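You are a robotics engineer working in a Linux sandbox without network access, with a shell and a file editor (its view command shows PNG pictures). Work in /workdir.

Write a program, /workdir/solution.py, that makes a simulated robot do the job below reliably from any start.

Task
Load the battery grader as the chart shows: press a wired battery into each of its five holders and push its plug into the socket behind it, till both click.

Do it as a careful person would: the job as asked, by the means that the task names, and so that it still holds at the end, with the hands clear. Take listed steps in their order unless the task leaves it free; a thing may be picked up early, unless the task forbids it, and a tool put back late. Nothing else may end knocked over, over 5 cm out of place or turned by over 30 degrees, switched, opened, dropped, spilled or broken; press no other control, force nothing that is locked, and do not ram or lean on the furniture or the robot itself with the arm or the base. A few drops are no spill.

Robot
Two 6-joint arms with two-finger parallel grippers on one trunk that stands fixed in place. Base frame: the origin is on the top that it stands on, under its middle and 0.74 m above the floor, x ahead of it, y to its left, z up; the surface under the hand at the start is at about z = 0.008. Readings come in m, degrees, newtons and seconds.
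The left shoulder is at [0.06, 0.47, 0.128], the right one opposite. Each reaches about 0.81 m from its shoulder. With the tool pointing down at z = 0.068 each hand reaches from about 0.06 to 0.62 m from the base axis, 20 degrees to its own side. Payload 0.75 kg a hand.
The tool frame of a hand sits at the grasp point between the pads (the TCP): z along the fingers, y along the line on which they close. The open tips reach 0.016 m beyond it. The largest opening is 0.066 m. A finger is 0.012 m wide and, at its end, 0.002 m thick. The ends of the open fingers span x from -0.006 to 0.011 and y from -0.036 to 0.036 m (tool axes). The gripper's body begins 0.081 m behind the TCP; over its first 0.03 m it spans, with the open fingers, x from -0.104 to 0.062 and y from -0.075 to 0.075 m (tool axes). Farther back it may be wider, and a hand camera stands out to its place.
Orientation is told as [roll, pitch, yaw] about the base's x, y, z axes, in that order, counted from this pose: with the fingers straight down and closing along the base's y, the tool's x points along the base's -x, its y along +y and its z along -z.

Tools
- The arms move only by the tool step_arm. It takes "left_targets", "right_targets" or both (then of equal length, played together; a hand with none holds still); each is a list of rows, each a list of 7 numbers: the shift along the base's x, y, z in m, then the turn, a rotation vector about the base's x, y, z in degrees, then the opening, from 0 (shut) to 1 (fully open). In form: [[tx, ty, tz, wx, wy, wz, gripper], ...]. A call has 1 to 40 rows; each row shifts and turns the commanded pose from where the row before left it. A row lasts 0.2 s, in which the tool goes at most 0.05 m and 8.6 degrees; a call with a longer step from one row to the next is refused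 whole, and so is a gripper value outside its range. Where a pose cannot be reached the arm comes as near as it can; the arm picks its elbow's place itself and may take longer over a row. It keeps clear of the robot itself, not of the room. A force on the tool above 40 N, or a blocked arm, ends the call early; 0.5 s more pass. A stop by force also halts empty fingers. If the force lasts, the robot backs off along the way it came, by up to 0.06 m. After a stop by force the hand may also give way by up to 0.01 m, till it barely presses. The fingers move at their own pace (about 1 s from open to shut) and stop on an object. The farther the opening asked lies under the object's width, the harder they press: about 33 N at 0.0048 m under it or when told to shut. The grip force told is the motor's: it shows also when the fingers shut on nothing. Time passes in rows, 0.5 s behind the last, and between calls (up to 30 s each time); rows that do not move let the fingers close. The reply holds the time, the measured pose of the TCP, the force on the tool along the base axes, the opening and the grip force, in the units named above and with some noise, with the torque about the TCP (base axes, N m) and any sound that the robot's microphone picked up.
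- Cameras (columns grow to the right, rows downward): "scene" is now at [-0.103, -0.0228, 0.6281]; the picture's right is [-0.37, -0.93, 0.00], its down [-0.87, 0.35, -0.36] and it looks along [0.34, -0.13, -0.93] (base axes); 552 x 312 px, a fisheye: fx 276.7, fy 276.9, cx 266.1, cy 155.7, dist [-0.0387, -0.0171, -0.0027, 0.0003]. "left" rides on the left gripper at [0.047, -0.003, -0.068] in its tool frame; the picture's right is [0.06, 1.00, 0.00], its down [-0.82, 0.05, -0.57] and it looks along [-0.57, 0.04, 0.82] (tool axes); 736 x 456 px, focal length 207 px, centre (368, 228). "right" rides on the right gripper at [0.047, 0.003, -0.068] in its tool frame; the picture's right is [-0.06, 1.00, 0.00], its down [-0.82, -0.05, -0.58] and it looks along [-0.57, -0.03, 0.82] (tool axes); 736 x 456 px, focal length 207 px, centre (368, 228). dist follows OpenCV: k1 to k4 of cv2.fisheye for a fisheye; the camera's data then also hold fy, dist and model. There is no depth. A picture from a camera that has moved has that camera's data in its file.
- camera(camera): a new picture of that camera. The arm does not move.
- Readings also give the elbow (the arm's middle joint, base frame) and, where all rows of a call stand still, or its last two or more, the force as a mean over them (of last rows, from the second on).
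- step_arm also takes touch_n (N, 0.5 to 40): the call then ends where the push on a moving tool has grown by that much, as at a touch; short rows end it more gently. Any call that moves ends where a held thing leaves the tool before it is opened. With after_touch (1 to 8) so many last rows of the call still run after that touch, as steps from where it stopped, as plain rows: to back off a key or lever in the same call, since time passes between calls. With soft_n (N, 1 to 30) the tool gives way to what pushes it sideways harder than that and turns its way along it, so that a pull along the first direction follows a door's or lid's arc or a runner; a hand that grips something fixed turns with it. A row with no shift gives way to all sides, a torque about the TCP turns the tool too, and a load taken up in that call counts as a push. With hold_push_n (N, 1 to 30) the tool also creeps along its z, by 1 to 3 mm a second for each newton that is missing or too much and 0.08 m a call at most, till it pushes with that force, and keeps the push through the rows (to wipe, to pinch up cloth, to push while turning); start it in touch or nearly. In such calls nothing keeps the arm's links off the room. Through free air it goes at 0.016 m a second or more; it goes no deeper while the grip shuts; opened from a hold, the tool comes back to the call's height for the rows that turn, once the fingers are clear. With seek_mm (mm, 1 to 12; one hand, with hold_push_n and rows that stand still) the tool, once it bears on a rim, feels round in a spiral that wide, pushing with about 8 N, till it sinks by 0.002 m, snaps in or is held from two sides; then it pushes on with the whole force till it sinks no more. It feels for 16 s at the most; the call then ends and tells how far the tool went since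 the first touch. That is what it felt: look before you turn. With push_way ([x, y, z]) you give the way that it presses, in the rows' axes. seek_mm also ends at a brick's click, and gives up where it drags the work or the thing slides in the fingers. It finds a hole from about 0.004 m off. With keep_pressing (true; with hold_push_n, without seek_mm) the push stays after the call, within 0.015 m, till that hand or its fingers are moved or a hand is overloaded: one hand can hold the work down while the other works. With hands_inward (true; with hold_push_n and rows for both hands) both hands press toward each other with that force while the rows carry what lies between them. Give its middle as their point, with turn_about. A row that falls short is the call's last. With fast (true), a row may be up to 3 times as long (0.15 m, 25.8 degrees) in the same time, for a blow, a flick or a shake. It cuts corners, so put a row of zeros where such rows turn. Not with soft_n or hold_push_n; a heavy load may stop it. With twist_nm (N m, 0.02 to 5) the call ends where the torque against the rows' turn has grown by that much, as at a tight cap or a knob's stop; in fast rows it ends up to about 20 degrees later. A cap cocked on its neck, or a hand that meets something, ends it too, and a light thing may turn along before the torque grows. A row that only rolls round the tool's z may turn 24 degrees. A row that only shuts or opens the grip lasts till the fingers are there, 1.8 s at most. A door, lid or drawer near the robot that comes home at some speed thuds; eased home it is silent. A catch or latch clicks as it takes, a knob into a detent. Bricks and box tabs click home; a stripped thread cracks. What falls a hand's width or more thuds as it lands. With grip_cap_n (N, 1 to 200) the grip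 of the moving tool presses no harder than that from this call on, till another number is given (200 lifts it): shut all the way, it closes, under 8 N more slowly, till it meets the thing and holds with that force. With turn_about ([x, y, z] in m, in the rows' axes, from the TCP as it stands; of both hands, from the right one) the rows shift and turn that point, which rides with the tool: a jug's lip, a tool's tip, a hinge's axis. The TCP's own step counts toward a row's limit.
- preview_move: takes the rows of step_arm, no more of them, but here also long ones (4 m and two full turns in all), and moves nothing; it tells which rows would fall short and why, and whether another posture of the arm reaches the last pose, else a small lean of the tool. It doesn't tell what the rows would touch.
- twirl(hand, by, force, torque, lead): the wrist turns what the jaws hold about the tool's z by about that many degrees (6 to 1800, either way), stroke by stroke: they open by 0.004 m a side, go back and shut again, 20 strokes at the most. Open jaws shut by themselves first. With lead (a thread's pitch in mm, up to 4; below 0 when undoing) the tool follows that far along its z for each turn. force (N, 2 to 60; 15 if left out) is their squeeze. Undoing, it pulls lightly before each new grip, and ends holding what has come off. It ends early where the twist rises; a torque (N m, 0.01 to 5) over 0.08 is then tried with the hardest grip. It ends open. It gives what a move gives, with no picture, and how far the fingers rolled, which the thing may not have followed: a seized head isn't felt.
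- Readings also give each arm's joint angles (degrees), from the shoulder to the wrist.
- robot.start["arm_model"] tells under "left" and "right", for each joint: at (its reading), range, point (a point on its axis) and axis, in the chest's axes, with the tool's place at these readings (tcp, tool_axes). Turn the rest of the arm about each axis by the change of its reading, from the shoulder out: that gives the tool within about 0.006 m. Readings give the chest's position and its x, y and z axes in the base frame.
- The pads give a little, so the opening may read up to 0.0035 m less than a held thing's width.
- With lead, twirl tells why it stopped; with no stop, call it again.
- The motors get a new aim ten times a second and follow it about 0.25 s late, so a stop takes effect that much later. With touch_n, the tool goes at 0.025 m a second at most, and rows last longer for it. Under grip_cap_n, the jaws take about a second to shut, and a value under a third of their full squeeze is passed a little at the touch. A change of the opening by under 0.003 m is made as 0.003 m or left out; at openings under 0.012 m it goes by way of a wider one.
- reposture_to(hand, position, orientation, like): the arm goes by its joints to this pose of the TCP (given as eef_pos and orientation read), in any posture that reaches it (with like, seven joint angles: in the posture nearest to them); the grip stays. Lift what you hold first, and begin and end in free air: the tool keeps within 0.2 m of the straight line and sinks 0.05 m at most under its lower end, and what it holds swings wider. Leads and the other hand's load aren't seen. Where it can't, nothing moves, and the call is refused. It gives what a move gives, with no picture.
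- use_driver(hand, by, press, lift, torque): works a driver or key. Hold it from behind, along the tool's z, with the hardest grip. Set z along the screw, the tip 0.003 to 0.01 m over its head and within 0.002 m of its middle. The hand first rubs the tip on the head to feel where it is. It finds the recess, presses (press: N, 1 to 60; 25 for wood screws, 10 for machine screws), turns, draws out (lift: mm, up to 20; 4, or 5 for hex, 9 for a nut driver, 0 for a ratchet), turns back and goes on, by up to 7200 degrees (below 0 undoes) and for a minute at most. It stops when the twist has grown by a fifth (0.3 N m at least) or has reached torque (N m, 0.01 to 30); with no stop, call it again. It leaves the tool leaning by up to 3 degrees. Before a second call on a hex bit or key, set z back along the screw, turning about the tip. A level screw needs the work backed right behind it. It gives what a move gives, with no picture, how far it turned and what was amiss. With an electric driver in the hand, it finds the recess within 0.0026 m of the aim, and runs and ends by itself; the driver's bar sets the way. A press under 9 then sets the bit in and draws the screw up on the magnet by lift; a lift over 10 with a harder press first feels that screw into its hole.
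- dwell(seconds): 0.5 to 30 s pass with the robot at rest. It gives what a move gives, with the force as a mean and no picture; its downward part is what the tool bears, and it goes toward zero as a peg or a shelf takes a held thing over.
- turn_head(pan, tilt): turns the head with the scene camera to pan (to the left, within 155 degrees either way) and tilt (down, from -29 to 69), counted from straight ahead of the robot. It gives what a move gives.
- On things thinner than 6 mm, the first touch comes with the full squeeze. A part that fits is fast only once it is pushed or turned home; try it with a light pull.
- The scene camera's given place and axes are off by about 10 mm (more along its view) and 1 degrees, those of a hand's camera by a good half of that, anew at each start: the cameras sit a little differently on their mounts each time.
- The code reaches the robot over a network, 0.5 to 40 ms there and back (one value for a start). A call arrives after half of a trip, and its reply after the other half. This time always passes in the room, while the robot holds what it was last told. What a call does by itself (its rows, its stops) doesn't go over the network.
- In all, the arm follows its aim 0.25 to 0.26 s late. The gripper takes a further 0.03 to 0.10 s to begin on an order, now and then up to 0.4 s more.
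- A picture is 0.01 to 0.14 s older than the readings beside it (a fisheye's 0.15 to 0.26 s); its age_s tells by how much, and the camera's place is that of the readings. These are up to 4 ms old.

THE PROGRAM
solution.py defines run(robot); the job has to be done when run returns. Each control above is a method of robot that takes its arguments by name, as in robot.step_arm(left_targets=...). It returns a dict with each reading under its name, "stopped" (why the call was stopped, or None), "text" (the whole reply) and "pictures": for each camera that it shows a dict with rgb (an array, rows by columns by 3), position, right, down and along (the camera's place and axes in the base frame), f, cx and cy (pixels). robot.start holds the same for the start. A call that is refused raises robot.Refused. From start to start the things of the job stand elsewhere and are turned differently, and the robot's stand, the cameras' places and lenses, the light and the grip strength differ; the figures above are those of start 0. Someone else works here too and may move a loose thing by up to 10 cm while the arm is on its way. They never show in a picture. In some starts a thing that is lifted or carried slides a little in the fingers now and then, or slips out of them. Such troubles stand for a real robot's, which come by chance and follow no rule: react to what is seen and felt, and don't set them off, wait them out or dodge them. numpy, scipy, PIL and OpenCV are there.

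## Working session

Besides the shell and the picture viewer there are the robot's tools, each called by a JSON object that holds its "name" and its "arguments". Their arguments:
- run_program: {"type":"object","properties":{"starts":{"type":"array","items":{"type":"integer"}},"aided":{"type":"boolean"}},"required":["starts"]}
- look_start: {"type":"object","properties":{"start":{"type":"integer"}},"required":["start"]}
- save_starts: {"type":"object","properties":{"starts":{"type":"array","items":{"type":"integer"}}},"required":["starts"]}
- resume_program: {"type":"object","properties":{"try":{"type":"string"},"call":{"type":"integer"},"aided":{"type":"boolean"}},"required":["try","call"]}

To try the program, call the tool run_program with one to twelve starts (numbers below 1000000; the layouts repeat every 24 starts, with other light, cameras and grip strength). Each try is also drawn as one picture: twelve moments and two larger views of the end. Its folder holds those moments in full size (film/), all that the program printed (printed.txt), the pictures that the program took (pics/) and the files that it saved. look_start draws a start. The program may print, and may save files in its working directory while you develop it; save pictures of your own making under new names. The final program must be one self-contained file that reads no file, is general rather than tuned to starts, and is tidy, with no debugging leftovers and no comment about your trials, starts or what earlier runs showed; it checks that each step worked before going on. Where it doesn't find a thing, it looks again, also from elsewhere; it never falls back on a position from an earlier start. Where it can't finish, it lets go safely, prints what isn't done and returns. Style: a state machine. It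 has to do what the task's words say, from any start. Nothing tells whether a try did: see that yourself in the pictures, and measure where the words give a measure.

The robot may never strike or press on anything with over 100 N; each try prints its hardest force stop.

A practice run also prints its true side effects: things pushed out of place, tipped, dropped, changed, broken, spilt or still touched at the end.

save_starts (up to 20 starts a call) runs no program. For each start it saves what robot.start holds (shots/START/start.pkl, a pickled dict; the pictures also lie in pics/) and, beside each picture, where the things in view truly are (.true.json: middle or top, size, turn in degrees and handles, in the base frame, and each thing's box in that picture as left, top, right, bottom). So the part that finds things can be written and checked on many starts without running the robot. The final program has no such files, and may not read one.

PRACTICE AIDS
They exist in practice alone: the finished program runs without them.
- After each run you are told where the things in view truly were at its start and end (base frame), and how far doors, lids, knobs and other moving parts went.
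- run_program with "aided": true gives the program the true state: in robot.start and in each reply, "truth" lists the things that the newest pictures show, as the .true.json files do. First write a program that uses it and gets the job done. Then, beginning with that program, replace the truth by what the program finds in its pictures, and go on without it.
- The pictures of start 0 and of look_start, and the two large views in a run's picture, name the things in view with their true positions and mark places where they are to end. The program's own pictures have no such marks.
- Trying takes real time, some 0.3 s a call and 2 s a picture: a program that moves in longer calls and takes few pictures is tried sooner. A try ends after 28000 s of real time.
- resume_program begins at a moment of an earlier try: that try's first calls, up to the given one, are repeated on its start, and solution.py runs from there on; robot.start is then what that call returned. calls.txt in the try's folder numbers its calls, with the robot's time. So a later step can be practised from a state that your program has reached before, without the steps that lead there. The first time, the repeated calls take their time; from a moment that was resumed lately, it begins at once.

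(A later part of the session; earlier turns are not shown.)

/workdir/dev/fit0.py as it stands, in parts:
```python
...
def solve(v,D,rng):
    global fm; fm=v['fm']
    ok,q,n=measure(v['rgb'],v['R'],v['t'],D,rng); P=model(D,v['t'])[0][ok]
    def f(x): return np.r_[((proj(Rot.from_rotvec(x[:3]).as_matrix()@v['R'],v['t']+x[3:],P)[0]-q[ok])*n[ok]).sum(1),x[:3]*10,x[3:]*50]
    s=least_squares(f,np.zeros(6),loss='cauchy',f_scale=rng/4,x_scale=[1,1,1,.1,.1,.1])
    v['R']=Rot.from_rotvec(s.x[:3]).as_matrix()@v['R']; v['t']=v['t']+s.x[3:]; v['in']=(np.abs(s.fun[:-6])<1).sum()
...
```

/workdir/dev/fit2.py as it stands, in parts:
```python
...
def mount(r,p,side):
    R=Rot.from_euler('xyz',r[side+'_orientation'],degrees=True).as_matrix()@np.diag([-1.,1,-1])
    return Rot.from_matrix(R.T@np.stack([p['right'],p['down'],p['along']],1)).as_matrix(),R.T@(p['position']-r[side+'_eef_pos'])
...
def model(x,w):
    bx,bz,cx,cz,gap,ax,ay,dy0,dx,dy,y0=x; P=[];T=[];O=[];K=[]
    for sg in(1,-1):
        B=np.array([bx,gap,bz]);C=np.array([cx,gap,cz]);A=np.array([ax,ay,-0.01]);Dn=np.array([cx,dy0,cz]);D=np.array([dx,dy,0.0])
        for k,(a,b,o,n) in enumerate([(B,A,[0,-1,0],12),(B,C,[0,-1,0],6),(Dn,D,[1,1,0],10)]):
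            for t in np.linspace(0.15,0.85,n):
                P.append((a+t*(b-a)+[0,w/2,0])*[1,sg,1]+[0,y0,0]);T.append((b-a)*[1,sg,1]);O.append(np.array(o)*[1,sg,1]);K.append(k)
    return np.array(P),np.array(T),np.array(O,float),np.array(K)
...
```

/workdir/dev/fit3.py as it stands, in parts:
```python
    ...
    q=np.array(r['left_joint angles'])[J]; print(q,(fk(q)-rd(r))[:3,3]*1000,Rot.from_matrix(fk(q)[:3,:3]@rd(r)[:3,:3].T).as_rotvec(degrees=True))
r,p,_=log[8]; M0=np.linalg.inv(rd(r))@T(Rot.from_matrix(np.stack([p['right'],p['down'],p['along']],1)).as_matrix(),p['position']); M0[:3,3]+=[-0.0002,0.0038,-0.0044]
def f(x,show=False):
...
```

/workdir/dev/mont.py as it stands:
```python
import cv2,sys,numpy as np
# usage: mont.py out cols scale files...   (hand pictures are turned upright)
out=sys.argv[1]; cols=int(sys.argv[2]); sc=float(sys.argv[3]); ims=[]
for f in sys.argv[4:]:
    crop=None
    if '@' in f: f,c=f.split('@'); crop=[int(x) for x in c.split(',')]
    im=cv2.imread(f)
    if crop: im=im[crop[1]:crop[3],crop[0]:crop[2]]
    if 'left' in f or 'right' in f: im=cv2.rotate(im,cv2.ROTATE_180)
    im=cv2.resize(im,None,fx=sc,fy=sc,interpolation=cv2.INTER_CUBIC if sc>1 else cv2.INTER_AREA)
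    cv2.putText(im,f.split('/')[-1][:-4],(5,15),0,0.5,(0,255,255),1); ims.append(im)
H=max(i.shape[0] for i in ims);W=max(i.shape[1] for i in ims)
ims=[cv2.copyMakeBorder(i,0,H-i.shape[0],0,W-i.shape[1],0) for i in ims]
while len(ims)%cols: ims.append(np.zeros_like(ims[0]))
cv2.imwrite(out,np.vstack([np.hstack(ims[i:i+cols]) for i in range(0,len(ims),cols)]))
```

```bash
cd /workdir; mkdir -p src; cat > src/a_head.py <<'E'
"""Load the battery grader: a battery into each holder, its plug into the socket behind.

Lengths are in metres and angles in radians unless a name says otherwise. "World" is the
grader's frame: its origin lies on the bench under the middle holder, x points to the sockets.
"""
import cv2
import numpy as np
from scipy import ndimage
from scipy.spatial.transform import Rotation

DEG = np.pi / 180
MM = 0.001

# The grader.
CHANNEL_Y = 0.066 * np.arange(2, -3, -1)
PLATE_Z = 0.008
HOLDER_HALF = (0.0378, 0.0138)
HOLDER_Z = 0.011
PANEL_X = 0.1247
SOCKET_Z = 0.0335
MARK_HALF = (0.01365, 0.0101)
HOLE_HALF = (0.0048, 0.0029)

# A wired battery. The x axes of battery and plug point away from the battery's free end.
CELL_HALF = 0.0325
CELL_R = 0.009

# The fingers, in the tool frame: the middle of their end edges, and their largest opening.
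TIP = np.array([0.0035, 0.0, 0.016])
FULL_OPENING = 0.066


# ---------------------------------------------------------------------------- geometry

def rot(vector):
    """Rotation matrix of a rotation vector."""
    return cv2.Rodrigues(np.asarray(vector, float))[0]


def rotvec(matrix):
    return Rotation.from_matrix(matrix[:3, :3]).as_rotvec()


def pose(turn=None, place=(0, 0, 0)):
    out = np.eye(4)
    if turn is not None:
        out[:3, :3] = turn
    out[:3, 3] = place
    return out


def inv(frame):
    return pose(frame[:3, :3].T, -frame[:3, :3].T @ frame[:3, 3])


def apply(frame, points):
    return np.asarray(points, float) @ frame[:3, :3].T + frame[:3, 3]


def shifted(frame, x=0.0, y=0.0, z=0.0):
    return pose(frame[:3, :3], frame[:3, 3] + (x, y, z))


def nudged(frame, step):
    """The frame turned about its origin by step[:3] and shifted by step[3:], in outer axes."""
    return pose(rot(step[:3]) @ frame[:3, :3], frame[:3, 3] + step[3:])


def between(start, end):
    """The step that nudges start into end."""
    return np.r_[rotvec(end[:3, :3] @ start[:3, :3].T), end[:3, 3] - start[:3, 3]]


def flat_pose(place, yaw):
    return pose(rot((0, 0, yaw)), place)


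def heading(frame):
    return np.arctan2(frame[1, 0], frame[0, 0])


def wrap(angle):
    return (angle + np.pi) % (2 * np.pi) - np.pi


def unit(vectors):
    return vectors / np.maximum(np.linalg.norm(vectors, axis=-1, keepdims=True), 1e-12)


def tip_pose(place, yaw=0.0, tilt=0.0, roll=0.0):
    """Tool pose with the fingertips at place, facing along yaw, the fingers tilted forward."""
    turn = rot((0, 0, yaw)) @ rot((roll, 0, 0)) @ rot((0, -tilt, 0)) @ np.diag([-1.0, 1.0, -1.0])
    return pose(turn, np.asarray(place, float) - turn @ TIP)

E
cat > src/b_vision.py <<'E'

# ---------------------------------------------------------------------------- pictures

class View:
    """A picture with its lens, and the colour layers that the edge fits use."""

    def __init__(self, picture):
        self.rgb = np.asarray(picture["rgb"], np.float32)
        self.focal = np.array([picture["f"], picture.get("fy", picture["f"])])
        self.centre = np.array([picture["cx"], picture["cy"]]) - 0.5
        self.fisheye = picture.get("dist") if picture.get("model") == "fisheye" else None
        axes = np.stack([picture[name] for name in ("right", "down", "along")], axis=1)
        self.told = pose(Rotation.from_matrix(axes).as_matrix(), picture["position"])
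        self.camera = None
        self.smooth = cv2.GaussianBlur(self.rgb, (0, 0), 0.7)

    def pixels(self, points):
        """Where points of the camera's frame show in the picture."""
        flat = points[..., :2] / np.maximum(points[..., 2:], 1e-4)
        if self.fisheye is not None:
            radius = np.maximum(np.linalg.norm(flat, axis=-1, keepdims=True), 1e-9)
            angle = np.arctan(radius)
            bend = 1 + sum(k * angle ** (2 * i + 2) for i, k in enumerate(self.fisheye))
            flat = flat * angle * bend / radius
        return flat * self.focal + self.centre

    def colours(self, pixels):
        """The colours at a grid of pixel positions; black outside of the picture."""
        grid = np.clip(pixels, -9, 9999).astype(np.float32)
        return cv2.remap(self.smooth, grid[..., 0], grid[..., 1], cv2.INTER_LINEAR)

    def contains(self, pixels, margin=3):
        size = np.array(self.rgb.shape[1::-1])
        return np.all((pixels > margin) & (pixels < size - 1 - margin), axis=-1)

    def plan(self, middle, half, height, step):
        """The level plane at that height as seen from above, and the place of each pixel."""
        xs, ys = (m + np.arange(-h, h + step / 2, step) for m, h in zip(middle, half))
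        places = np.stack(np.meshgrid(xs, ys, indexing="ij"), axis=-1)
        points = np.dstack([places, np.full(places.shape[:2], height)])
        return self.colours(self.pixels(apply(inv(self.camera), points))), places


def grey(rgb):
    return rgb.mean(axis=-1)


def blueness(rgb):
    return (rgb[..., 2] - rgb[..., 0]) / (grey(rgb) + 20)


def yellowness(rgb):
    return ((rgb[..., 0] + rgb[..., 1]) / 2 - rgb[..., 2]) / (grey(rgb) + 20)


def redness(rgb):
    return (rgb[..., 0] - rgb[..., 1]) / (grey(rgb) + 20)


# Kinds of edges: colour weights that rise outward, and a test of the colours inside and outside.
DARK, YELLOW, BLUE, WHITE = range(4)
EDGE_WEIGHTS = np.array([[1 / 3, 1 / 3, 1 / 3], [-0.5, -0.5, 1], [1, 0, -1], [-0.2, -0.3, -0.5]])
EDGE_TESTS = (
    lambda inside, outside: (grey(inside) < 0.7 * grey(outside)) & (blueness(inside) < 0.35),
    lambda inside, outside: (yellowness(inside) > 0.4) & (grey(outside) > 0.7 * grey(inside)),
    lambda inside, outside: (blueness(inside) > 0.4) & (blueness(outside) < 0.6 * blueness(inside)),
    lambda inside, outside: grey(inside) > grey(outside) + 4,
)


def sampled(segments):
    """Edge points with direction, outward side and kind, from (from, to, outward, kind, count)."""
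    rows = [np.r_[np.add(a, t * np.subtract(b, a)), np.subtract(b, a), outward, kind]
            for a, b, outward, kind, count in segments for t in (np.arange(count) + 0.5) / count]
    return np.array(rows)


def find_edges(view, edges, seen, reach):
    """Look across each edge point for its edge: which were found, where, and the normals."""
    points = apply(seen, edges[:, :3])
    here = view.pixels(points)
    along, outward = (view.pixels(points + 1e-4 * unit(edges[:, i:i + 3]) @ seen[:3, :3].T) - here
                      for i in (3, 6))
    along = unit(along)
    normal = along[:, ::-1] * (1, -1)
    normal *= np.where(np.sum(normal * outward, axis=1) < 0, -1, 1)[:, None]
    kind = edges[:, 9].astype(int)
    offsets = np.arange(-reach - 2.5, reach + 2.6, 0.5)
    line = here[:, None] + normal[:, None] * offsets[:, None]
    strips = [view.colours(line + side * along[:, None]) for side in (-1, 0, 1)]
    colours = sum(strips) / 3
    level = np.einsum("nkc,nc->nk", colours, EDGE_WEIGHTS[kind])
    rise = level[:, 2:] - level[:, :-2]
    before, peak, after = rise[:, 3:-5], rise[:, 4:-4], rise[:, 5:-3]
    crosswise = np.einsum("nkc,nc->nk", strips[2] - strips[0], EDGE_WEIGHTS[kind])[:, 5:-5] / 2
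    good = (peak >= before) & (peak > after) & (peak > 2.5) & (np.abs(crosswise) < 0.6 * peak + 1)
    for index, test in enumerate(EDGE_TESTS):
        rows = kind == index
        good[rows] &= test(colours[rows, 1:-9], colours[rows, 9:-1])
    best = np.argmax(good * peak / (1 + (offsets[5:-5] / reach) ** 2), axis=1)
    pick = np.arange(len(best)), best
    bend = np.minimum(before[pick] - 2 * peak[pick] + after[pick], -1e-6)
    offset = offsets[5:-5][best] + np.clip(0.25 * (before[pick] - after[pick]) / bend, -0.5, 0.5)
    found = good[pick] & (points[:, 2] > 0.015) & view.contains(here, reach / 2 + 3)
    return found, here + normal * offset[:, None], normal


class Fit:
    """A model laid onto its edges in a picture.

    The model's frame is given in a reference frame, in which the camera stands at `camera`.
    `spread` holds the doubt of the guess, as standard deviations of a nudge in the model's axes.
    """

    def __init__(self, view, outline, camera, guess, spread, reaches, pivot=(0, 0, 0)):
        start = inv(camera) @ guess
        prior = np.diag(1 / np.square(spread))
        step = np.zeros(6)
        for reach in reaches:
            seen = start @ self._motion(step, pivot)
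            edges = outline(inv(seen)[:3, 3])
            found, target, normal = find_edges(view, edges, seen, reach)
            points, target, normal = edges[found, :3], target[found], normal[found]
            scale = max(reach / 5, 0.4)
            for _ in range(4):
                seen = start @ self._motion(step, pivot)
                local = apply(seen, points)
                miss = np.sum((view.pixels(local) - target) * normal, axis=1)
                lateral = normal * view.focal / local[:, 2:]
                depth = -np.sum(lateral * local[:, :2], axis=1) / local[:, 2]
                slope = np.c_[lateral, depth] @ seen[:3, :3]
                jacobian = np.c_[np.cross(points - pivot, slope), slope]
                weight = 1 / (1 + (miss / scale) ** 2) / (1.5 * scale) ** 2
                self.information = jacobian.T @ (jacobian * weight[:, None]) + prior
                step -= np.linalg.solve(self.information, jacobian.T @ (weight * miss) + prior @ step)
        self.step = step
        self.pose = guess @ self._motion(step, pivot)
        self.matched = edges[found][np.abs(miss) < 0.8]
        self.count = len(self.matched)
        self.doubt = np.sqrt(np.diag(np.linalg.inv(self.information)))

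    @staticmethod
    def _motion(step, pivot):
        turn = rot(step[:3])
        return pose(turn, pivot + step[3:] - turn @ pivot)


def grader_outline(eye):
    """The outlines of the holders' bases, of the sockets' yellow marks and of their holes."""
    half_x, half_y = HOLDER_HALF
    segments = []
    for y in CHANNEL_Y:
        for side in (1, -1):
            edge = y + side * half_y
            z = PLATE_Z if side * (eye[1] - edge) > 0 else HOLDER_Z
            segments.append(((-0.018, edge, z), (0.018, edge, z), (0, side, 0), DARK, 7))
            end = side * half_x
            if side * (eye[0] - end) > 0:
                segments.append(((end, y - 0.011, PLATE_Z), (end, y + 0.011, PLATE_Z), (side, 0, 0), DARK, 6))
            for (wide, high), kind, count in ((MARK_HALF, YELLOW, 5), (HOLE_HALF, DARK, 2)):
                for sense in (np.array([0, 1, 0]), np.array([0, 0, 1])):
                    middle = np.array([PANEL_X, y, SOCKET_Z]) + side * sense * (0, wide, high)
                    run = 0.75 * (1 - sense) * (0, wide, high)
                    segments.append((middle - run, middle + run, side * sense, kind, count))
    return sampled(segments)


def finger_outline(width):
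    """The outlines of both fingers' ends at that opening, in the tool frame."""
    far, near = np.array([-1.4, -0.2, 16.2]), np.array([8.5, -0.2, 16.0])
    lines = ((far, (-13.0, 3.0, -14.3), (0, -1, 0), 12), (far, near, (0, -1, 0), 6),
             ((8.5, 1.4, 16.0), (12.9, 9.9, -4.2), (1, 1, 0), 10))
    segments = []
    for mirror in (np.array([1, 1, 1]), np.array([1, -1, 1])):
        for a, b, outward, count in lines:
            a, b = ((np.multiply(p, MM) + (0, width / 2, 0)) * mirror for p in (a, b))
            segments.append((a + 0.12 * (b - a), b - 0.12 * (b - a), outward * mirror, DARK, count))
    edges = sampled(segments)
    return lambda eye: edges


def cell_outline(eye):
    """The outline of a battery as seen from eye."""
    toward = np.arctan2(eye[2], eye[1])
    spread = np.arccos(min(CELL_R / np.hypot(eye[1], eye[2]), 0.99))
    axis = np.array([1.0, 0, 0])
    segments = []
    for side in (1, -1):
        angle = toward + side * spread
        out = np.array([0, np.cos(angle), np.sin(angle)])
        segments.append((CELL_R * out - 0.029 * axis, CELL_R * out + 0.029 * axis, out, BLUE, 20))
        facing = side * eye[0] > CELL_HALF
        for angle in toward + np.pi * facing + np.linspace(-1, 1, 9):
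            out = np.array([0, np.cos(angle), np.sin(angle)])
            rim = (CELL_R - 0.0003) * out + side * (CELL_HALF - 0.0003) * axis
            run = 1e-4 * np.cross(axis, out)
            segments.append((rim - run, rim + run, out if facing else side * axis, BLUE, 1))
    return sampled(segments)


def blobs(mask, places):
    """Middle, direction, length and width of each patch of a plan's mask."""
    labels, count = ndimage.label(mask)
    found = []
    for index, box in enumerate(ndimage.find_objects(labels)):
        points = places[box][labels[box] == index + 1]
        if len(points) > 12:
            values, vectors = np.linalg.eigh(np.cov(points.T))
            width, length = np.sqrt(12 * np.maximum(values, 0))
            found.append((points.mean(axis=0), np.arctan2(vectors[1, 1], vectors[0, 1]), length, width))
    return found


def find_holder_row(view, middle, half):
    """Middle, yaw and apparent scale of the row of five holders in view.camera's frame, or None."""
    rgb, places = view.plan(middle, half, HOLDER_Z, 1.5 * MM)
    level = grey(rgb)
    dark = (level < 0.55 * ndimage.maximum_filter(ndimage.uniform_filter(level, 5), 25))
    spots = np.array([b[0] for b in blobs(dark & (blueness(rgb) < 0.35), places)
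                      if 0.06 < b[2] < 0.105 and 0.02 < b[3] < 0.048]).reshape(-1, 2)
    best = None
    for first in spots:
        for last in spots:
            span = first - last
            scale = np.linalg.norm(span) / np.ptp(CHANNEL_Y)
            if not 0.85 < scale < 1.18 or span[1] < 2 * abs(span[0]):
                continue
            row = last + np.linspace(0, 1, 5)[:, None] * span
            miss = np.linalg.norm(row[:, None] - spots, axis=2).min(axis=1).max()
            beside = view.colours(view.pixels(apply(inv(view.camera), np.c_[
                row - (0.05 * scale, 0), np.full(5, PLATE_Z)])[None]))
            if miss < 0.008 and np.median(grey(beside)) > 50 and (best is None or row[2, 0] < best[0][0]):
                best = row[2], np.arctan2(-span[0], span[1]), scale
    return best


def righted(camera, row):
    """The camera's world pose that puts a row of holders, seen from `camera`, where it belongs."""
    middle, yaw, scale = row
    world = inv(flat_pose((*middle, HOLDER_Z), yaw)) @ camera
    return pose(world[:3, :3], world[:3, 3] / scale + (0, 0, HOLDER_Z))

E
cat > src/c_arm.py <<'E'

# ---------------------------------------------------------------------------- arms

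class Chain:
    """The kinematics of an arm, in the base frame."""

    def __init__(self, model, chest):
        self.used = [i for i, (low, high) in enumerate(model["range"]) if high > low]
        self.axes = unit(np.array(model["axis"])[self.used]) @ chest[:3, :3].T
        self.points = apply(chest, np.array(model["point"])[self.used])
        self.zero = np.array(model["at"])[self.used] * DEG
        self.limits = np.array(model["range"])[self.used] * DEG
        turn = Rotation.from_matrix(np.array(model["tool_axes"]).T).as_matrix()
        self.tool = chest @ pose(turn, model["tcp"])
        self.shoulder = self.points[1]
        self.wrist = apply(inv(self.tool), self.points[4])
        self.length = np.linalg.norm(np.diff(self.points[[1, 2, 4]], axis=0), axis=1).sum()

    def forward(self, joints, point=None):
        """The tool's pose, and how each joint nudges it (or a point of it)."""
        frame, axes, points = np.eye(4), [], []
        for axis, place, angle in zip(self.axes, self.points, joints - self.zero):
            axes.append(frame[:3, :3] @ axis)
            points.append(apply(frame, place))
            turn = rot(axis * angle)
            frame = frame @ pose(turn, place - turn @ place)
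        frame = frame @ self.tool
        point = frame[:3, 3] if point is None else apply(frame, point)
        return frame, np.hstack([axes, np.cross(axes, point - np.array(points))]).T

    def inverse(self, target, joints):
        """The joint angles for a tool pose in the posture of `joints`, or None."""
        for _ in range(30):
            frame, jacobian = self.forward(joints)
            miss = between(frame, target)
            if np.abs(miss).max() < 2e-5:
                return joints
            step = np.linalg.solve(jacobian.T @ jacobian + 1e-6 * np.eye(6), jacobian.T @ miss)
            joints = joints + step / max(1, np.abs(step).max() / 0.4)
        return None

    def stretch(self, frame):
        """How much of the arm's length the tool pose takes."""
        return np.linalg.norm(apply(frame, self.wrist) - self.shoulder) / self.length


class Hand:
    """An arm with its gripper and camera, moved and read in the world frame.

    The readings are off by the joints' zero errors and by the camera's mount. These and the
    robot's place are estimated from every picture of the grader, by a Kalman filter.
    """

    def __init__(self, robot, side):
        self.robot, self.side, self.reply = robot, side, robot.start
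        start = robot.start
        chest = pose(Rotation.from_matrix(np.array(start["chest axes"]).T).as_matrix(), start["chest position"])
        self.chain = Chain(start["arm_model"][side], chest)
        self.command, self.opening = self.reading(), FULL_OPENING
        self.command_joints = self.joints()
        self.mount = inv(self.reading()) @ View(start["pictures"][side]).told
        self.stand = np.eye(4)
        self.zeros = np.zeros(6)
        self.trim = np.eye(4)
        self.doubt = np.diag(np.square(np.r_[np.array([0.5, 0.5, 0.6, 2.5, 2.5, 3.0]) * DEG,
                                             3 * DEG, 0.03, 0.03, 1 * MM, [0.5 * DEG] * 3]))
        self.slack = np.array([[-0.3], [0.3]]) * np.ones(6) * DEG
        self.sounds = ""

    # Readings.

    def value(self, name):
        return self.reply[f"{self.side}_{name}"]

    def reading(self):
        turn = Rotation.from_euler("xyz", self.value("orientation"), degrees=True).as_matrix()
        return pose(turn @ np.diag([-1.0, 1.0, -1.0]), self.value("eef_pos"))

    def joints(self):
        """The joint angles, to the finer steps of the tool's reading."""
        coarse = np.array(self.value("joint angles"))[self.chain.used] * DEG
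        frame, jacobian = self.chain.forward(coarse)
        weights = np.array([1 / (0.1 * DEG)] * 3 + [1 / (0.15 * MM)] * 3)
        rows = np.vstack([jacobian * weights[:, None], np.eye(6) / (0.1 * DEG)])
        miss = np.r_[between(frame, self.reading()) * weights, np.zeros(6)]
        return coarse + np.linalg.lstsq(rows, miss, rcond=None)[0]

    def force(self):
        return self.stand[:3, :3] @ self.value("force")

    def tool(self):
        """Where the tool truly is."""
        return self.stand @ self.chain.forward(self.joints() + self.zeros)[0] @ self.trim

    def tip(self):
        return apply(self.tool(), TIP)

    def joints_for(self, target, seed=None):
        """The joint readings at which the tool truly is at target, or None."""
        seed = self.command_joints if seed is None else seed
        joints = self.chain.inverse(inv(self.stand) @ target @ inv(self.trim), seed + self.zeros)
        return None if joints is None else joints - self.zeros

    # Pictures.

    def look(self):
        view = View(self.robot.camera(camera=self.side)["pictures"][self.side])
        view.camera = self.tool() @ self.mount
        return view

    def find_mount(self, view):
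        """Find the camera's place on the hand from the open fingers. True if that worked."""
        outline = finger_outline(self.value("width"))
        spread = [0.5 * DEG] * 3 + [0.008] * 3
        shifts = 0.007 * (np.indices((3, 3, 3)).reshape(3, -1).T - 1)
        fits = [Fit(view, outline, self.mount, pose(None, shift), spread, (16, 8, 4, 2, 2), TIP)
                for shift in shifts]
        best = max(fits, key=lambda fit: fit.count)
        if best.count >= 46:
            self.mount = inv(best.pose) @ self.mount
        return best.count >= 46

    def find_grader(self, view, guess=None, reaches=(6, 3, 2)):
        """Correct the hand's pose by the grader in a picture. True if it was seen well enough."""
        camera = view.camera if guess is None else guess
        spread = np.r_[[1 * DEG] * 3, [3 * MM] * 3] * (1 if guess is None else 4)
        fit = Fit(view, grader_outline, camera, np.eye(4), spread, reaches, camera[:3, 3])
        self.last_fit = fit
        if fit.count < 25:
            return False
        view.camera = inv(fit.pose) @ camera
        self._learn(view.camera, np.linalg.inv(fit.information))
        return True

    def _learn(self, camera, noise):
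        joints = self.joints()
        noise = noise + np.diag(np.square([0.25 * DEG] * 3 + [0.8 * MM] * 3))
        self.trim = np.eye(4)
        turn = self.stand[:3, :3]
        frame, jacobian = self.chain.forward(joints + self.zeros, self.mount[:3, 3])
        tool = self.stand @ frame
        expected = tool @ self.mount
        slopes = np.zeros((6, 13))
        slopes[:, :6] = np.vstack([turn @ jacobian[:3], turn @ jacobian[3:]])
        slopes[:, 6] = np.r_[0, 0, 1, np.cross((0, 0, 1), expected[:3, 3] - self.stand[:3, 3])]
        slopes[3:, 7:10] = np.eye(3)
        lever = expected[:3, 3] - apply(tool, TIP)
        slopes[:, 10:] = np.vstack([tool[:3, :3], np.cross(tool[:3, :3].T, lever).T])
        gain = self.doubt @ slopes.T @ np.linalg.inv(slopes @ self.doubt @ slopes.T + noise)
        self.surprise = between(expected, camera)
        change = gain @ self.surprise
        self.doubt = self.doubt - gain @ slopes @ self.doubt
        self.zeros = self.zeros + change[:6]
        self.stand = nudged(self.stand, np.r_[0, 0, change[6:10]])
        self.mount = pose(rot(change[10:]), TIP - rot(change[10:]) @ TIP) @ self.mount
        self.trim = inv(self.tool()) @ camera @ inv(self.mount)

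    # Moves.

    def send(self, steps, **options):
        """Run rows, each a nudge of the commanded pose in the base frame."""
        grip = float(np.clip(self.opening / FULL_OPENING, 0, 1))
        rows = [[*map(float, step[3:]), *map(float, step[:3] / DEG), grip] for step in steps]
        self.reply = self.robot.step_arm(**{f"{self.side}_targets": rows}, **options)
        for step in steps:
            self.command = nudged(self.command, step)
        if self.reply["stopped"]:
            self.command = self.reading()
        joints = self.chain.inverse(self.command, self.joints())
        self.command_joints = self.joints() if joints is None else joints
        return not self.reply["stopped"]

    def steps_to(self, frames, pace):
        """Rows that take the commanded pose through frames, `pace` m a row at the most."""
        steps, last = [], self.command
        for frame in frames:
            step = between(last, frame)
            count = max(1, np.linalg.norm(step[3:]) / pace, np.linalg.norm(step[:3]) / (7.5 * DEG))
            steps += [step / np.ceil(count)] * int(np.ceil(count))
            last = frame
        return steps

    def move(self, *targets, pace=0.035, rest=0, **options):
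        """Take the tool through world poses. False if one is out of reach or the move was stopped."""
        before = seed = self.joints()
        frames = []
        for target in targets:
            joints = self.joints_for(target, seed)
            if joints is None:
                return False
            way = np.clip((joints - seed) / (0.1 * DEG), -1, 1)
            lead = self.slack.mean(axis=0) + way * (self.slack[1] - self.slack[0]) / 2
            frames.append(self.chain.forward(joints + lead)[0])
            before, seed = seed, joints
        steps = self.steps_to(frames, pace) + [np.zeros(6)] * rest
        for first in range(0, len(steps), 40):
            if not self.send(steps[first:first + 40], **options):
                return False
        self.log.append((before, seed, self.command_joints, self.joints()))
        return True

    log = []

    def grip(self, opening, **options):
        self.opening = opening
        self.send([np.zeros(6)], **options)
        return self.value("width")

E
cat > dev/t1.py <<'E'
import sys,pickle,time
exec(open('src/a_head.py').read()+open('src/b_vision.py').read()+open('src/c_arm.py').read())
np.set_printoptions(suppress=True,precision=3,linewidth=170)
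class R: pass
for s in range(24):
    r=R(); r.start=pickle.load(open(f'shots/{s}/start.pkl','rb'))
    v=View(r.start['pictures']['scene']); v.camera=v.told
    row=find_holder_row(v,(0.28,0),(0.3,0.4)); out=[s,row]
    for side in('left','right'):
        h=Hand(r,side); w=View(r.start['pictures'][side]); t=time.time(); ok=h.find_mount(w); t=time.time()-t
        h.stand=inv(flat_pose((*row[0],0),row[1])); w.camera=h.tool()@h.mount
        rr=find_holder_row(w,(0,0),(0.12,0.25))
        out+=[side,ok,round(t,2)]
        if rr is not None:
            ok=h.find_grader(w,righted(w.camera,rr),(8,5,3,2)); out+=[h.last_fit.count,h.zeros/DEG,-h.stand[:2,3]]
    print(*out)
E
python3 dev/t1.py
```

```text
0 (array([ 0.352, -0.087]), np.float64(0.013270465638069513), np.float64(1.0500809556414838)) left True 0.11 173 [-0.031  0.097  0.035 -2.025 -1.706  1.275] [ 0.342 -0.077] right True 0.11 159 [-0.056 -0.004  0.013  0.432  1.714  0.092] [ 0.324 -0.084]
1 (array([ 0.34 , -0.018]), np.float64(0.007275885627436099), np.float64(1.0028777215019988)) left True 0.11 right True 0.11 156 [ 0.018 -0.027 -0.005  0.553  1.407 -1.445] [ 0.328 -0.019]
2 (array([ 0.324, -0.027]), np.float64(-0.023028967837637426), np.float64(0.9924135481181094)) left True 0.1 140 [ 0.048  0.019  0.019 -0.416 -0.888 -1.463] [ 0.333 -0.025] right True 0.11
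3 (array([ 0.315, -0.033]), np.float64(-0.0053195123231714915), np.float64(1.0176423224728826)) left True 0.11 163 [ 0.034  0.14   0.192 -0.078  2.031 -0.738] [ 0.324 -0.031] right True 0.11 182 [ 0.013 -0.149 -0.107 -0.746  1.444  0.267] [ 0.326 -0.031]
4 (array([ 0.331, -0.015]), np.float64(-0.0010662382587333765), np.float64(0.9953620314962429)) left True 0.11 158 [-0.013 -0.17  -0.175  2.592 -1.128 -0.645] [ 0.328 -0.033] right True 0.11
5 (array([ 0.339, -0.068]), np.float64(0.006877574583770966), np.float64(1.0006898602811727)) left True 0.11 right True 0.11 175 [ 0.014 -0.024 -0.023  0.34   0.934 -0.802] [ 0.33  -0.074]
6 (array([0.342, 0.08 ]), np.float64(0.0028806628060410147), np.float64(1.0269870063110018)) left True 0.11 108 [-0.013  0.026  0.027 -0.167 -0.2   -0.245] [0.334 0.068] right True 0.11 181 [ 0.038  0.1    0.026 -1.514 -2.122 -1.289] [0.341 0.075]
7 (array([ 0.187, -0.076]), np.float64(0.0026494623217807344), np.float64(1.0065323472477508)) left True 0.11 right True 0.11
8 (array([ 0.285, -0.039]), np.float64(-0.016211899528530502), np.float64(0.985726579929978)) left True 0.11 right True 0.11 173 [-0.037 -0.05  -0.029  2.308  0.478  0.018] [ 0.277 -0.022]
9 (array([ 0.271, -0.077]), np.float64(-0.0015920044210570564), np.float64(1.0077214125603053)) left True 0.1 right True 0.1 158 [ 0.037 -0.078 -0.063 -1.338  0.54  -0.51 ] [ 0.281 -0.081]
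10 (array([ 0.316, -0.044]), np.float64(0.024713048387460787), np.float64(0.996194742205983)) left True 0.11 146 [ 0.01   0.015 -0.002  1.523 -1.028  1.254] [ 0.333 -0.036] right True 0.11 178 [ 0.012 -0.113 -0.106 -0.885 -0.68   0.141] [ 0.329 -0.043]
11 (array([ 0.293, -0.065]), np.float64(-0.010332583694294272), np.float64(1.01899378850849)) left True 0.11 161 [-0.039  0.041  0.035 -0.924 -0.345  0.226] [ 0.282 -0.073] right True 0.11 144 [-0.029  0.008 -0.008 -3.312  1.221  1.608] [ 0.283 -0.084]
12 (array([ 0.334, -0.028]), np.float64(-0.003744061325871664), np.float64(0.9871609315639542)) left True 0.11 143 [-0.053  0.092  0.1   -0.67   1.175  1.653] [ 0.324 -0.021] right True 0.11 162 [-0.062  0.055  0.063 -0.884  1.384  2.321] [ 0.326 -0.039]
13 (array([ 0.285, -0.084]), np.float64(-0.009369558810596233), np.float64(1.0322283847634863)) left True 0.11 right True 0.11 119 [ 0.008 -0.162 -0.178  2.541 -1.132 -0.428] [ 0.292 -0.072]
14 (array([ 0.272, -0.108]), np.float64(-0.018578058918548288), np.float64(1.0296791659614943)) left True 0.11 175 [ 0.002  0.009 -0.02   1.785 -0.416  1.193] [ 0.277 -0.078] right True 0.11 160 [ 0.     0.149  0.216 -0.858  1.485 -0.665] [ 0.279 -0.08 ]
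15 (array([ 0.281, -0.075]), np.float64(0.032581853921927265), np.float64(1.005224797717608)) left True 0.11 right True 0.11 152 [ 0.064  0.019  0.045 -1.518  1.308 -2.233] [ 0.28  -0.082]
16 (array([ 0.322, -0.091]), np.float64(-0.002127036111199561), np.float64(0.9936439395942083)) left True 0.11 125 [ 0.047  0.032  0.038  0.654  0.045 -1.06 ] [ 0.331 -0.088] right True 0.11 177 [-0.033 -0.109 -0.12   0.411 -1.013  1.572] [ 0.33 -0.09]
17 (array([ 0.332, -0.02 ]), np.float64(-0.00965757455661771), np.float64(1.0108334007049506)) left True 0.11 right True 0.11 164 [-0.004 -0.069 -0.059  1.263  0.887  0.074] [ 0.326 -0.023]
18 (array([ 0.273, -0.082]), np.float64(-0.003823779417564758), np.float64(0.9932329090337941)) left True 0.11 152 [-0.006 -0.168 -0.137  1.503  0.436  0.521] [ 0.278 -0.079] right True 0.11 140 [ 0.024 -0.127 -0.126  2.883 -0.246 -1.042] [ 0.281 -0.07 ]
19 (array([ 0.27 , -0.082]), np.float64(-0.004372379186500696), np.float64(0.9819631168257351)) left True 0.11 123 [ 0.082 -0.243 -0.209  2.702  0.794 -3.36 ] [ 0.279 -0.099] right True 0.1 174 [ 0.012  0.049  0.051 -2.364 -0.759  0.809] [ 0.285 -0.09 ]
20 (array([ 0.296, -0.066]), np.float64(-0.007928076639820942), np.float64(1.0149145659953938)) left True 0.11 130 [-0.059 -0.104 -0.059  2.32   2.047 -0.563] [ 0.269 -0.083] right True 0.11 171 [-0.046 -0.049 -0.099  2.559 -1.694  1.102] [ 0.282 -0.074]
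21 (array([ 0.123, -0.027]), np.float64(0.007327007028792238), np.float64(0.963843065649329)) left True 0.11 right True 0.11
22 (array([ 0.326, -0.035]), np.float64(-0.007562599136473241), np.float64(0.968969917367805)) left True 0.11 118 [-0.015  0.037  0.067 -0.591  2.735  0.498] [ 0.322 -0.029] right True 0.11 154 [-0.04  -0.026  0.014  0.925  1.718  0.839] [ 0.32  -0.029]
23 (array([ 0.307, -0.084]), np.float64(-0.010277945402196552), np.float64(0.9830613708155288)) left True 0.11 176 [ 0.035 -0.049 -0.038  1.247 -0.031  0.117] [ 0.327 -0.079] right True 0.11 125 [ 0.048 -0.074 -0.055  0.964 -0.486 -1.052] [ 0.331 -0.074]
```

```bash
cd /workdir; cat > dev/x_common.py <<'E'
import pickle
np.set_printoptions(suppress=True,precision=4,linewidth=170)
def extra(h):
    return [l for l in h.reply['text'].split('\n') if not l.startswith(('left_','right_','chest','head','time_s')) and 'joints allow' not in l]
def show(h,tag=''):
    T=h.tool(); print(tag,h.side,'tip',h.tip(),'rot',rotvec(T[:3,:3]@np.diag([-1.,1,-1]))/DEG,'F',h.force().round(1),'w',h.value('width'),'g',h.value('grasp_force'),'t',h.reply['time_s'],extra(h))
def setup(robot,sides=('left','right')):
    H={s:Hand(robot,s) for s in('left','right')}
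    for s,h in H.items(): print('mount',h.find_mount(View(robot.start['pictures'][s])))
    v=View(robot.start['pictures']['scene']); v.camera=v.told
    row=find_holder_row(v,(0.28,0),(0.3,0.4)); v.camera=righted(v.camera,row)
    for s,h in H.items():
        h.stand=inv(flat_pose((*row[0],0),row[1]))
    H['right'].move(tip_pose(apply(H['right'].stand,(0.25,-0.36,0.2))))
    for s,h in H.items():
        if s not in sides: continue
        sg=1 if s=='left' else -1
        h.move(tip_pose((0.03,sg*0.08,0.16)))
        w=h.look(); rr=find_holder_row(w,(0,0),(0.12,0.25)); print(rr, h.find_grader(w,righted(w.camera,rr),(8,5,3,2)))
        for T in (tip_pose((0.02,sg*0.12,0.08),-sg*0.5,0.3),tip_pose((0.0,sg*0.10,0.06),0,0),tip_pose((0.06,sg*0.08,0.06),0,0.6)):
            h.move(T); w=h.look(); print(h.find_grader(w,None,(12,6,3,2)),h.last_fit.count,h.surprise[:3]/DEG,h.surprise[3:]/MM,h.zeros/DEG)
        h.move(tip_pose(apply(h.stand,(0.25,sg*0.36,0.2))))
    return H,v
def cells_in(view,middle,half,step):
    rgb,places=view.plan(middle,half,CELL_R,step)
    return [b for b in blobs(blueness(rgb)>0.55,places) if 0.04<b[2]<0.1]
def see_cell(h,guess):
    v=h.look(); b=min(cells_in(v,guess[:2,3],(0.08,0.08),MM),key=lambda b:np.linalg.norm(b[0]-guess[:2,3]))
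    yaw=b[1] if abs(wrap(b[1]-heading(guess)))<np.pi/2 else b[1]+np.pi
    f=Fit(v,cell_outline,v.camera,flat_pose((*b[0],CELL_R),yaw),[1e-4,2*DEG,10*DEG,.005,.005,.004],(6,3,2))
    print('cell',f.count,f.pose[:3,3],heading(f.pose)/DEG,f.step[1]/DEG,'base',apply(inv(h.stand),f.pose[:3,3])); return f.pose
def settle(h,T,n=4,tol=0.0006):
    for i in range(n):
        e=between(h.tool(),T)
        if np.linalg.norm(e[3:])<tol: break
        h.move(T); print('  settle',between(h.tool(),T)[3:]/MM)
E
cat > dev/e3.py <<'E'
def run(robot):
    H,v=setup(robot); h=H['left']; o=H['right']
    cs=[b for b in cells_in(v,(-0.08,0),(0.22,0.55),2*MM)]; print(cs)
    b=min([b for b in cs if b[0][1]>0],key=lambda b:b[0][1]); yaw=b[1] if abs(wrap(b[1]))<np.pi/2 else wrap(b[1]+np.pi)
    C=flat_pose((*b[0],CELL_R),yaw); h.opening=0.04
    for z in (0.09,0.035):
        h.move(tip_pose((*C[:2,3],z),heading(C))); C=see_cell(h,C)
    G=tip_pose((*C[:2,3],0.004),heading(C)); h.move(G,pace=0.015); show(h); settle(h,G); show(h)
    h.grip(0); show(h,'gripped'); 
    held=inv(h.tool())@C
    h.move(shifted(G,z=0.04)); show(h); w=h.look()
    f=Fit(w,cell_outline,h.mount,held,[1e-4,4*DEG,3*DEG,.003,.002,.003],(6,3,2)); print('held',f.count,f.step[:3]/DEG,f.step[3:]/MM,f.pose[:3,3]); held=f.pose
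    o.move(tip_pose((-0.06,-0.12,0.09),np.pi/2,0.6))
    h.move(shifted(G,z=0.19)); h.move(tip_pose((-0.08,0.132,0.19))); show(h); h.look(); o.look(); robot.dwell(seconds=1); o.look()
    h.move(tip_pose((0.0,0.132,0.19))); o.look()
    for z in (0.16,0.12,0.08):
        h.move(tip_pose((0.0,0.132,z))); o.look()
    S=flat_pose((0,0.132,HOLDER_Z+CELL_R),0)
    for i in range(2):
        T=shifted(S,z=0.02)@inv(held); h.move(T); settle(h,T); w=h.look(); print(h.find_grader(w),h.last_fit.count,h.surprise[:3]/DEG,h.surprise[3:]/MM)
        f=Fit(w,cell_outline,h.mount,held,[1e-4,4*DEG,3*DEG,.003,.002,.003],(6,3,2)); print('held',f.count,f.step[:3]/DEG,f.step[3:]/MM,f.pose[:3,3]); held=f.pose
        print('cell at',(h.tool()@held)[:3,3])
    o.look()
    for z in (0.012,0.008,0.004,0,-0.004,-0.008,-0.012,-0.016,-0.02,-0.025,-0.03):
        h.move(shifted(S,z=z)@inv(held),pace=0.004); show(h,'z %g cell %s'%(z,(h.tool()@held)[:3,3]))
        if h.reply['stopped'] or 'click' in h.reply['text']: break
    h.look(); o.look()
    h.move(h.tool()); h.grip(0.035); h.move(shifted(h.tool(),z=0.06)); h.look(); o.look()
    pickle.dump(Hand.log,open('moves.pkl','wb'))
E
cat > dev/mk.sh <<'E'
#!/bin/sh
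cd /workdir; cat src/a_head.py src/b_vision.py src/c_arm.py "$@" > solution.py; python3 -m py_compile solution.py
E
chmod +x dev/mk.sh; dev/mk.sh dev/x_common.py dev/e3.py
```

```text
(no output)
```

{"name": "run_program", "arguments": {"starts": [0]}}

```text
start 0: the program crashed; ended at 12 s after 11 calls; force stops 0; side effects: none; picture: runs/006_start0/film.png
truly, at the start (base frame, m): red battery lead middle [0.414, 0.308, 0.003]; wired battery middle [0.315, 0.32, 0.009], turned -101.0 degrees; white lead plug middle [0.491, 0.286, 0.004], turned -101.0 degrees; red battery lead middle [0.394, 0.239, 0.003]; wired battery middle [0.296, 0.263, 0.009], turned -99.0 degrees; white lead plug middle [0.474, 0.236, 0.004], turned -99.0 degrees; red battery lead middle [0.24, 0.18, 0.003]; wired battery middle [0.147, 0.142, 0.009], turned -72.0 degrees; white lead plug middle [0.318, 0.197, 0.004], turned -72.0 degrees; red battery lead middle [0.465, -0.386, 0.003]; wired battery middle [0.364, -0.386, 0.009], turned -85.0 degrees; white lead plug middle [0.543, -0.369, 0.004], turned -85.0 degrees; red battery lead middle [0.284, -0.376, 0.003]; wired battery middle [0.197, -0.326, 0.009], turned -125.0 degrees; white lead plug middle [0.344, -0.429, 0.004], turned -125.0 degrees; loading chart middle [0.658, -0.058, 0.133], turned -88.0 degrees
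truly, at the end (base frame, m): red battery lead middle [0.414, 0.308, 0.003]; wired battery middle [0.315, 0.32, 0.009], turned -101.0 degrees; white lead plug middle [0.491, 0.286, 0.004], turned -101.0 degrees; red battery lead middle [0.394, 0.239, 0.003]; wired battery middle [0.296, 0.263, 0.009], turned -99.0 degrees; white lead plug middle [0.474, 0.236, 0.004], turned -99.0 degrees; wired battery middle [0.147, 0.142, 0.009], turned -72.0 degrees; red battery lead middle [0.465, -0.386, 0.003]; wired battery middle [0.364, -0.386, 0.009], turned -85.0 degrees; red battery lead middle [0.284, -0.376, 0.003]; wired battery middle [0.197, -0.326, 0.009], turned -125.0 degrees; white lead plug middle [0.344, -0.429, 0.004], turned -125.0 degrees; loading chart middle [0.658, -0.058, 0.133], turned -88.0 degrees
mount True
mount True
(array([-0.0362,  0.0156]), np.float64(-0.034391487646849725), np.float64(1.0033045240949006)) True
True 181 [ 0.0728 -0.0699  0.2601] [-0.2936  1.6095 -0.2203] [-0.0507  0.0228  0.2225 -1.8101 -1.8659  0.885 ]
True 142 [ 0.1018 -0.2707  0.0035] [-0.7459  0.4932 -0.878 ] [-0.0498  0.1284  0.1081 -1.9425 -1.7961  1.0647]
True 110 [-0.0859  0.0645  0.0225] [-1.129   0.4677 -0.6725] [-0.046   0.1867  0.0863 -1.859  -1.9244  1.1898]
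Traceback (most recent call last):
  File "solution.py", line 582, in run
    H,v=setup(robot); h=H['left']; o=H['right']
        ~~~~~^^^^^^^
  File "solution.py", line 563, in setup
    w=h.look(); rr=find_holder_row(w,(0,0),(0.12,0.25)); print(rr, h.find_grader(w,righted(w.camera,rr),(8,5,3,2)))
                                                                                   ~~~~~~~^^^^^^^^^^^^^
  File "solution.py", line 333, in righted
    middle, yaw, scale = row
    ^^^^^^^^^^^^^^^^^^
TypeError: cannot unpack non-iterable NoneType object
```

```bash
cd /workdir/runs/006_start0/pics; ls; python3 /workdir/dev/mont.py /tmp/a.png 2 0.8 $(ls *_left.png | sed -n 2p) $(ls *_right.png | tail -1)
```

```text
000_left.json
000_left.png
000_right.json
000_right.png
000_scene.json
000_scene.png
002_left.json
002_left.png
004_left.json
004_left.png
007_left.json
007_left.png
009_left.json
009_left.png
013_right.json
013_right.png
```

View /tmp/a.png

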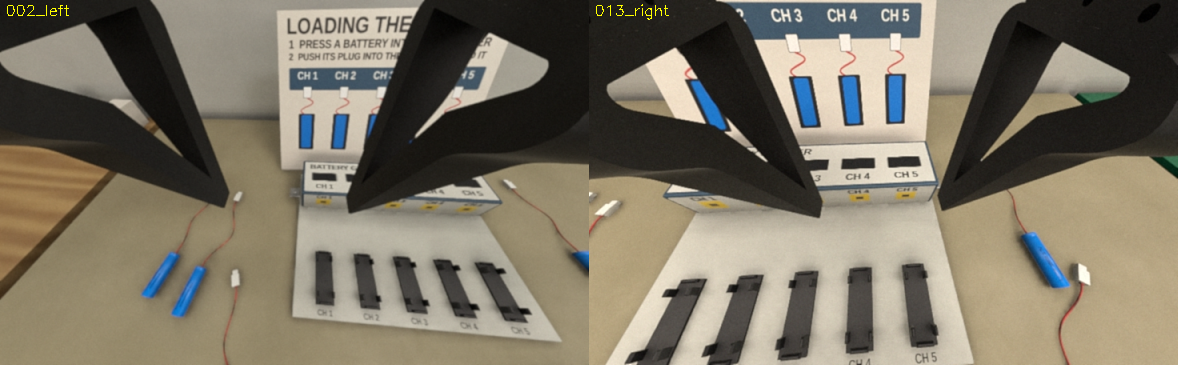

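```bash
cd /workdir; sed -i 's/h.move(tip_pose((0.03,sg\*0.08,0.16)))/print(h.move(tip_pose((-0.02,sg*0.12,0.15))))/' dev/x_common.py; dev/mk.sh dev/x_common.py dev/e3.py
```

```text
(no output)
```

{"name": "run_program", "arguments": {"starts": [0]}}

```text
start 0: the program ran to its end; ended at 62 s after 77 calls; force stops 0; side effects: none; picture: runs/007_start0/film.png
truly, at the start (base frame, m): red battery lead middle [0.414, 0.308, 0.003]; wired battery middle [0.315, 0.32, 0.009], turned -101.0 degrees; white lead plug middle [0.491, 0.286, 0.004], turned -101.0 degrees; red battery lead middle [0.394, 0.239, 0.003]; wired battery middle [0.296, 0.263, 0.009], turned -99.0 degrees; white lead plug middle [0.474, 0.236, 0.004], turned -99.0 degrees; red battery lead middle [0.24, 0.18, 0.003]; wired battery middle [0.147, 0.142, 0.009], turned -72.0 degrees; white lead plug middle [0.318, 0.197, 0.004], turned -72.0 degrees; red battery lead middle [0.465, -0.386, 0.003]; wired battery middle [0.364, -0.386, 0.009], turned -85.0 degrees; white lead plug middle [0.543, -0.369, 0.004], turned -85.0 degrees; red battery lead middle [0.284, -0.376, 0.003]; wired battery middle [0.197, -0.326, 0.009], turned -125.0 degrees; white lead plug middle [0.344, -0.429, 0.004], turned -125.0 degrees; loading chart middle [0.658, -0.058, 0.133], turned -88.0 degrees
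truly, at the end (base frame, m): red battery lead middle [0.414, 0.308, 0.003]; wired battery middle [0.315, 0.32, 0.009], turned -101.0 degrees; red battery lead middle [0.394, 0.239, 0.003]; wired battery middle [0.296, 0.263, 0.009], turned -99.0 degrees; white lead plug middle [0.474, 0.236, 0.004], turned -99.0 degrees; red battery lead middle [0.423, 0.061, 0.041]; wired battery middle [0.329, 0.052, 0.021], turned -90.0 degrees; white lead plug middle [0.49, 0.054, 0.083], turned -91.0 degrees; red battery lead middle [0.465, -0.386, 0.003]; wired battery middle [0.197, -0.326, 0.009], turned -125.0 degrees; loading chart middle [0.658, -0.058, 0.133], turned -88.0 degrees
97 17.9203] F [ 0.2  0.4 -2.8] w 0.0172 g 33.5 t 29.0 []
held 17 [ 0.     -0.3993  6.8715] [0.6728 0.616  0.6981] [ 0.002  -0.0031  0.0184]
 left tip [-0.0825  0.1363  0.1903] rot [0.5679 0.1624 0.2242] F [-1.8  3.4 -2.2] w 0.0172 g 33.3 t 35.0 []
  settle [ 0.9966 -5.1424 -2.0244]
  settle [ 1.4283 -4.4439 -2.0251]
  settle [ 1.4283 -4.4439 -2.0251]
  settle [ 1.4283 -4.4439 -2.0251]
True 92 [ 0.0015 -0.0069  0.0769] [1.0236 0.0769 0.111 ]
held 27 [ 0.      2.3638 -4.2821] [0.2814 2.2287 0.622 ] [ 0.0019 -0.0009  0.0177]
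cell at [0.0003 0.1383 0.0429]
  settle [ 3.8425 -4.7126  5.1556]
  settle [ 4.0348 -5.0105  5.1845]
  settle [ 4.0348 -5.0105  5.1845]
  settle [ 4.0348 -5.0105  5.1845]
True 105 [-0.0569 -0.051   0.0788] [0.5915 0.2113 0.2519]
held 49 [ 0.      0.8578 -2.2718] [-0.0962  0.8412  0.5111] [ 0.002  -0.0001  0.0172]
cell at [-0.0043  0.1381  0.0355]
z 0.012 cell [0.0006 0.1337 0.0348] left tip [-0.0009  0.1338  0.0358] rot [-0.7154 -5.1831 -0.2797] F [ 1.9 -0.7 -0.8] w 0.0172 g 33.2 t 49.1 []
z 0.008 cell [-0.0016  0.1339  0.0319] left tip [-0.0031  0.134   0.033 ] rot [-0.5718 -4.8475 -0.3057] F [-0.6  0.8  0.2] w 0.0172 g 33.5 t 50.1 []
z 0.004 cell [-0.0009  0.1321  0.0292] left tip [-0.0024  0.1322  0.0303] rot [-1.0038 -5.0141 -0.3284] F [-1.8 -0.1  0.7] w 0.0172 g 33.1 t 51.0 []
z 0 cell [0.0003 0.1319 0.0281] left tip [-0.0012  0.132   0.0292] rot [-1.0799 -5.4332 -0.5357] F [-2.3  1.7  3.8] w 0.0172 g 33.3 t 51.9 []
z -0.004 cell [0.0006 0.1318 0.0258] left tip [-0.001   0.1319  0.0269] rot [-1.3242 -5.5616 -0.4565] F [ 0.3  1.2 10.3] w 0.0172 g 32.8 t 52.8 []
z -0.008 cell [0.0008 0.132  0.0243] left tip [-0.0008  0.1321  0.0254] rot [-1.5041 -5.485  -0.2902] F [-1.   2.   8.7] w 0.0172 g 33.3 t 53.7 []
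z -0.012 cell [0.0011 0.1318 0.0217] left tip [-0.0005  0.1319  0.0227] rot [-1.4036 -5.5524 -0.3969] F [-1.4  4.  10.7] w 0.0172 g 33.0 t 54.6 []
z -0.016 cell [0.0012 0.132  0.0201] left tip [-0.0004  0.1321  0.0211] rot [-1.4683 -5.6177 -0.3685] F [-2.5  4.8 15.5] w 0.0172 g 32.7 t 55.6 ['heard: snap']
z -0.02 cell [0.0012 0.132  0.02  ] left tip [-0.0004  0.1321  0.021 ] rot [-1.5028 -5.672  -0.3865] F [-4.2  7.8 21. ] w 0.0172 g 32.9 t 56.5 []
z -0.025 cell [0.0012 0.1319 0.0195] left tip [-0.0004  0.132   0.0205] rot [-1.6926 -5.7518 -0.3422] F [-5.9  9.7 25.9] w 0.0172 g 33.0 t 57.4 []
z -0.03 cell [0.0018 0.1316 0.0183] left tip [0.0002 0.1318 0.0194] rot [-1.8389 -6.0054 -0.4578] F [-6.4 12.2 25.8] w 0.0172 g 33.3 t 58.3 []
```

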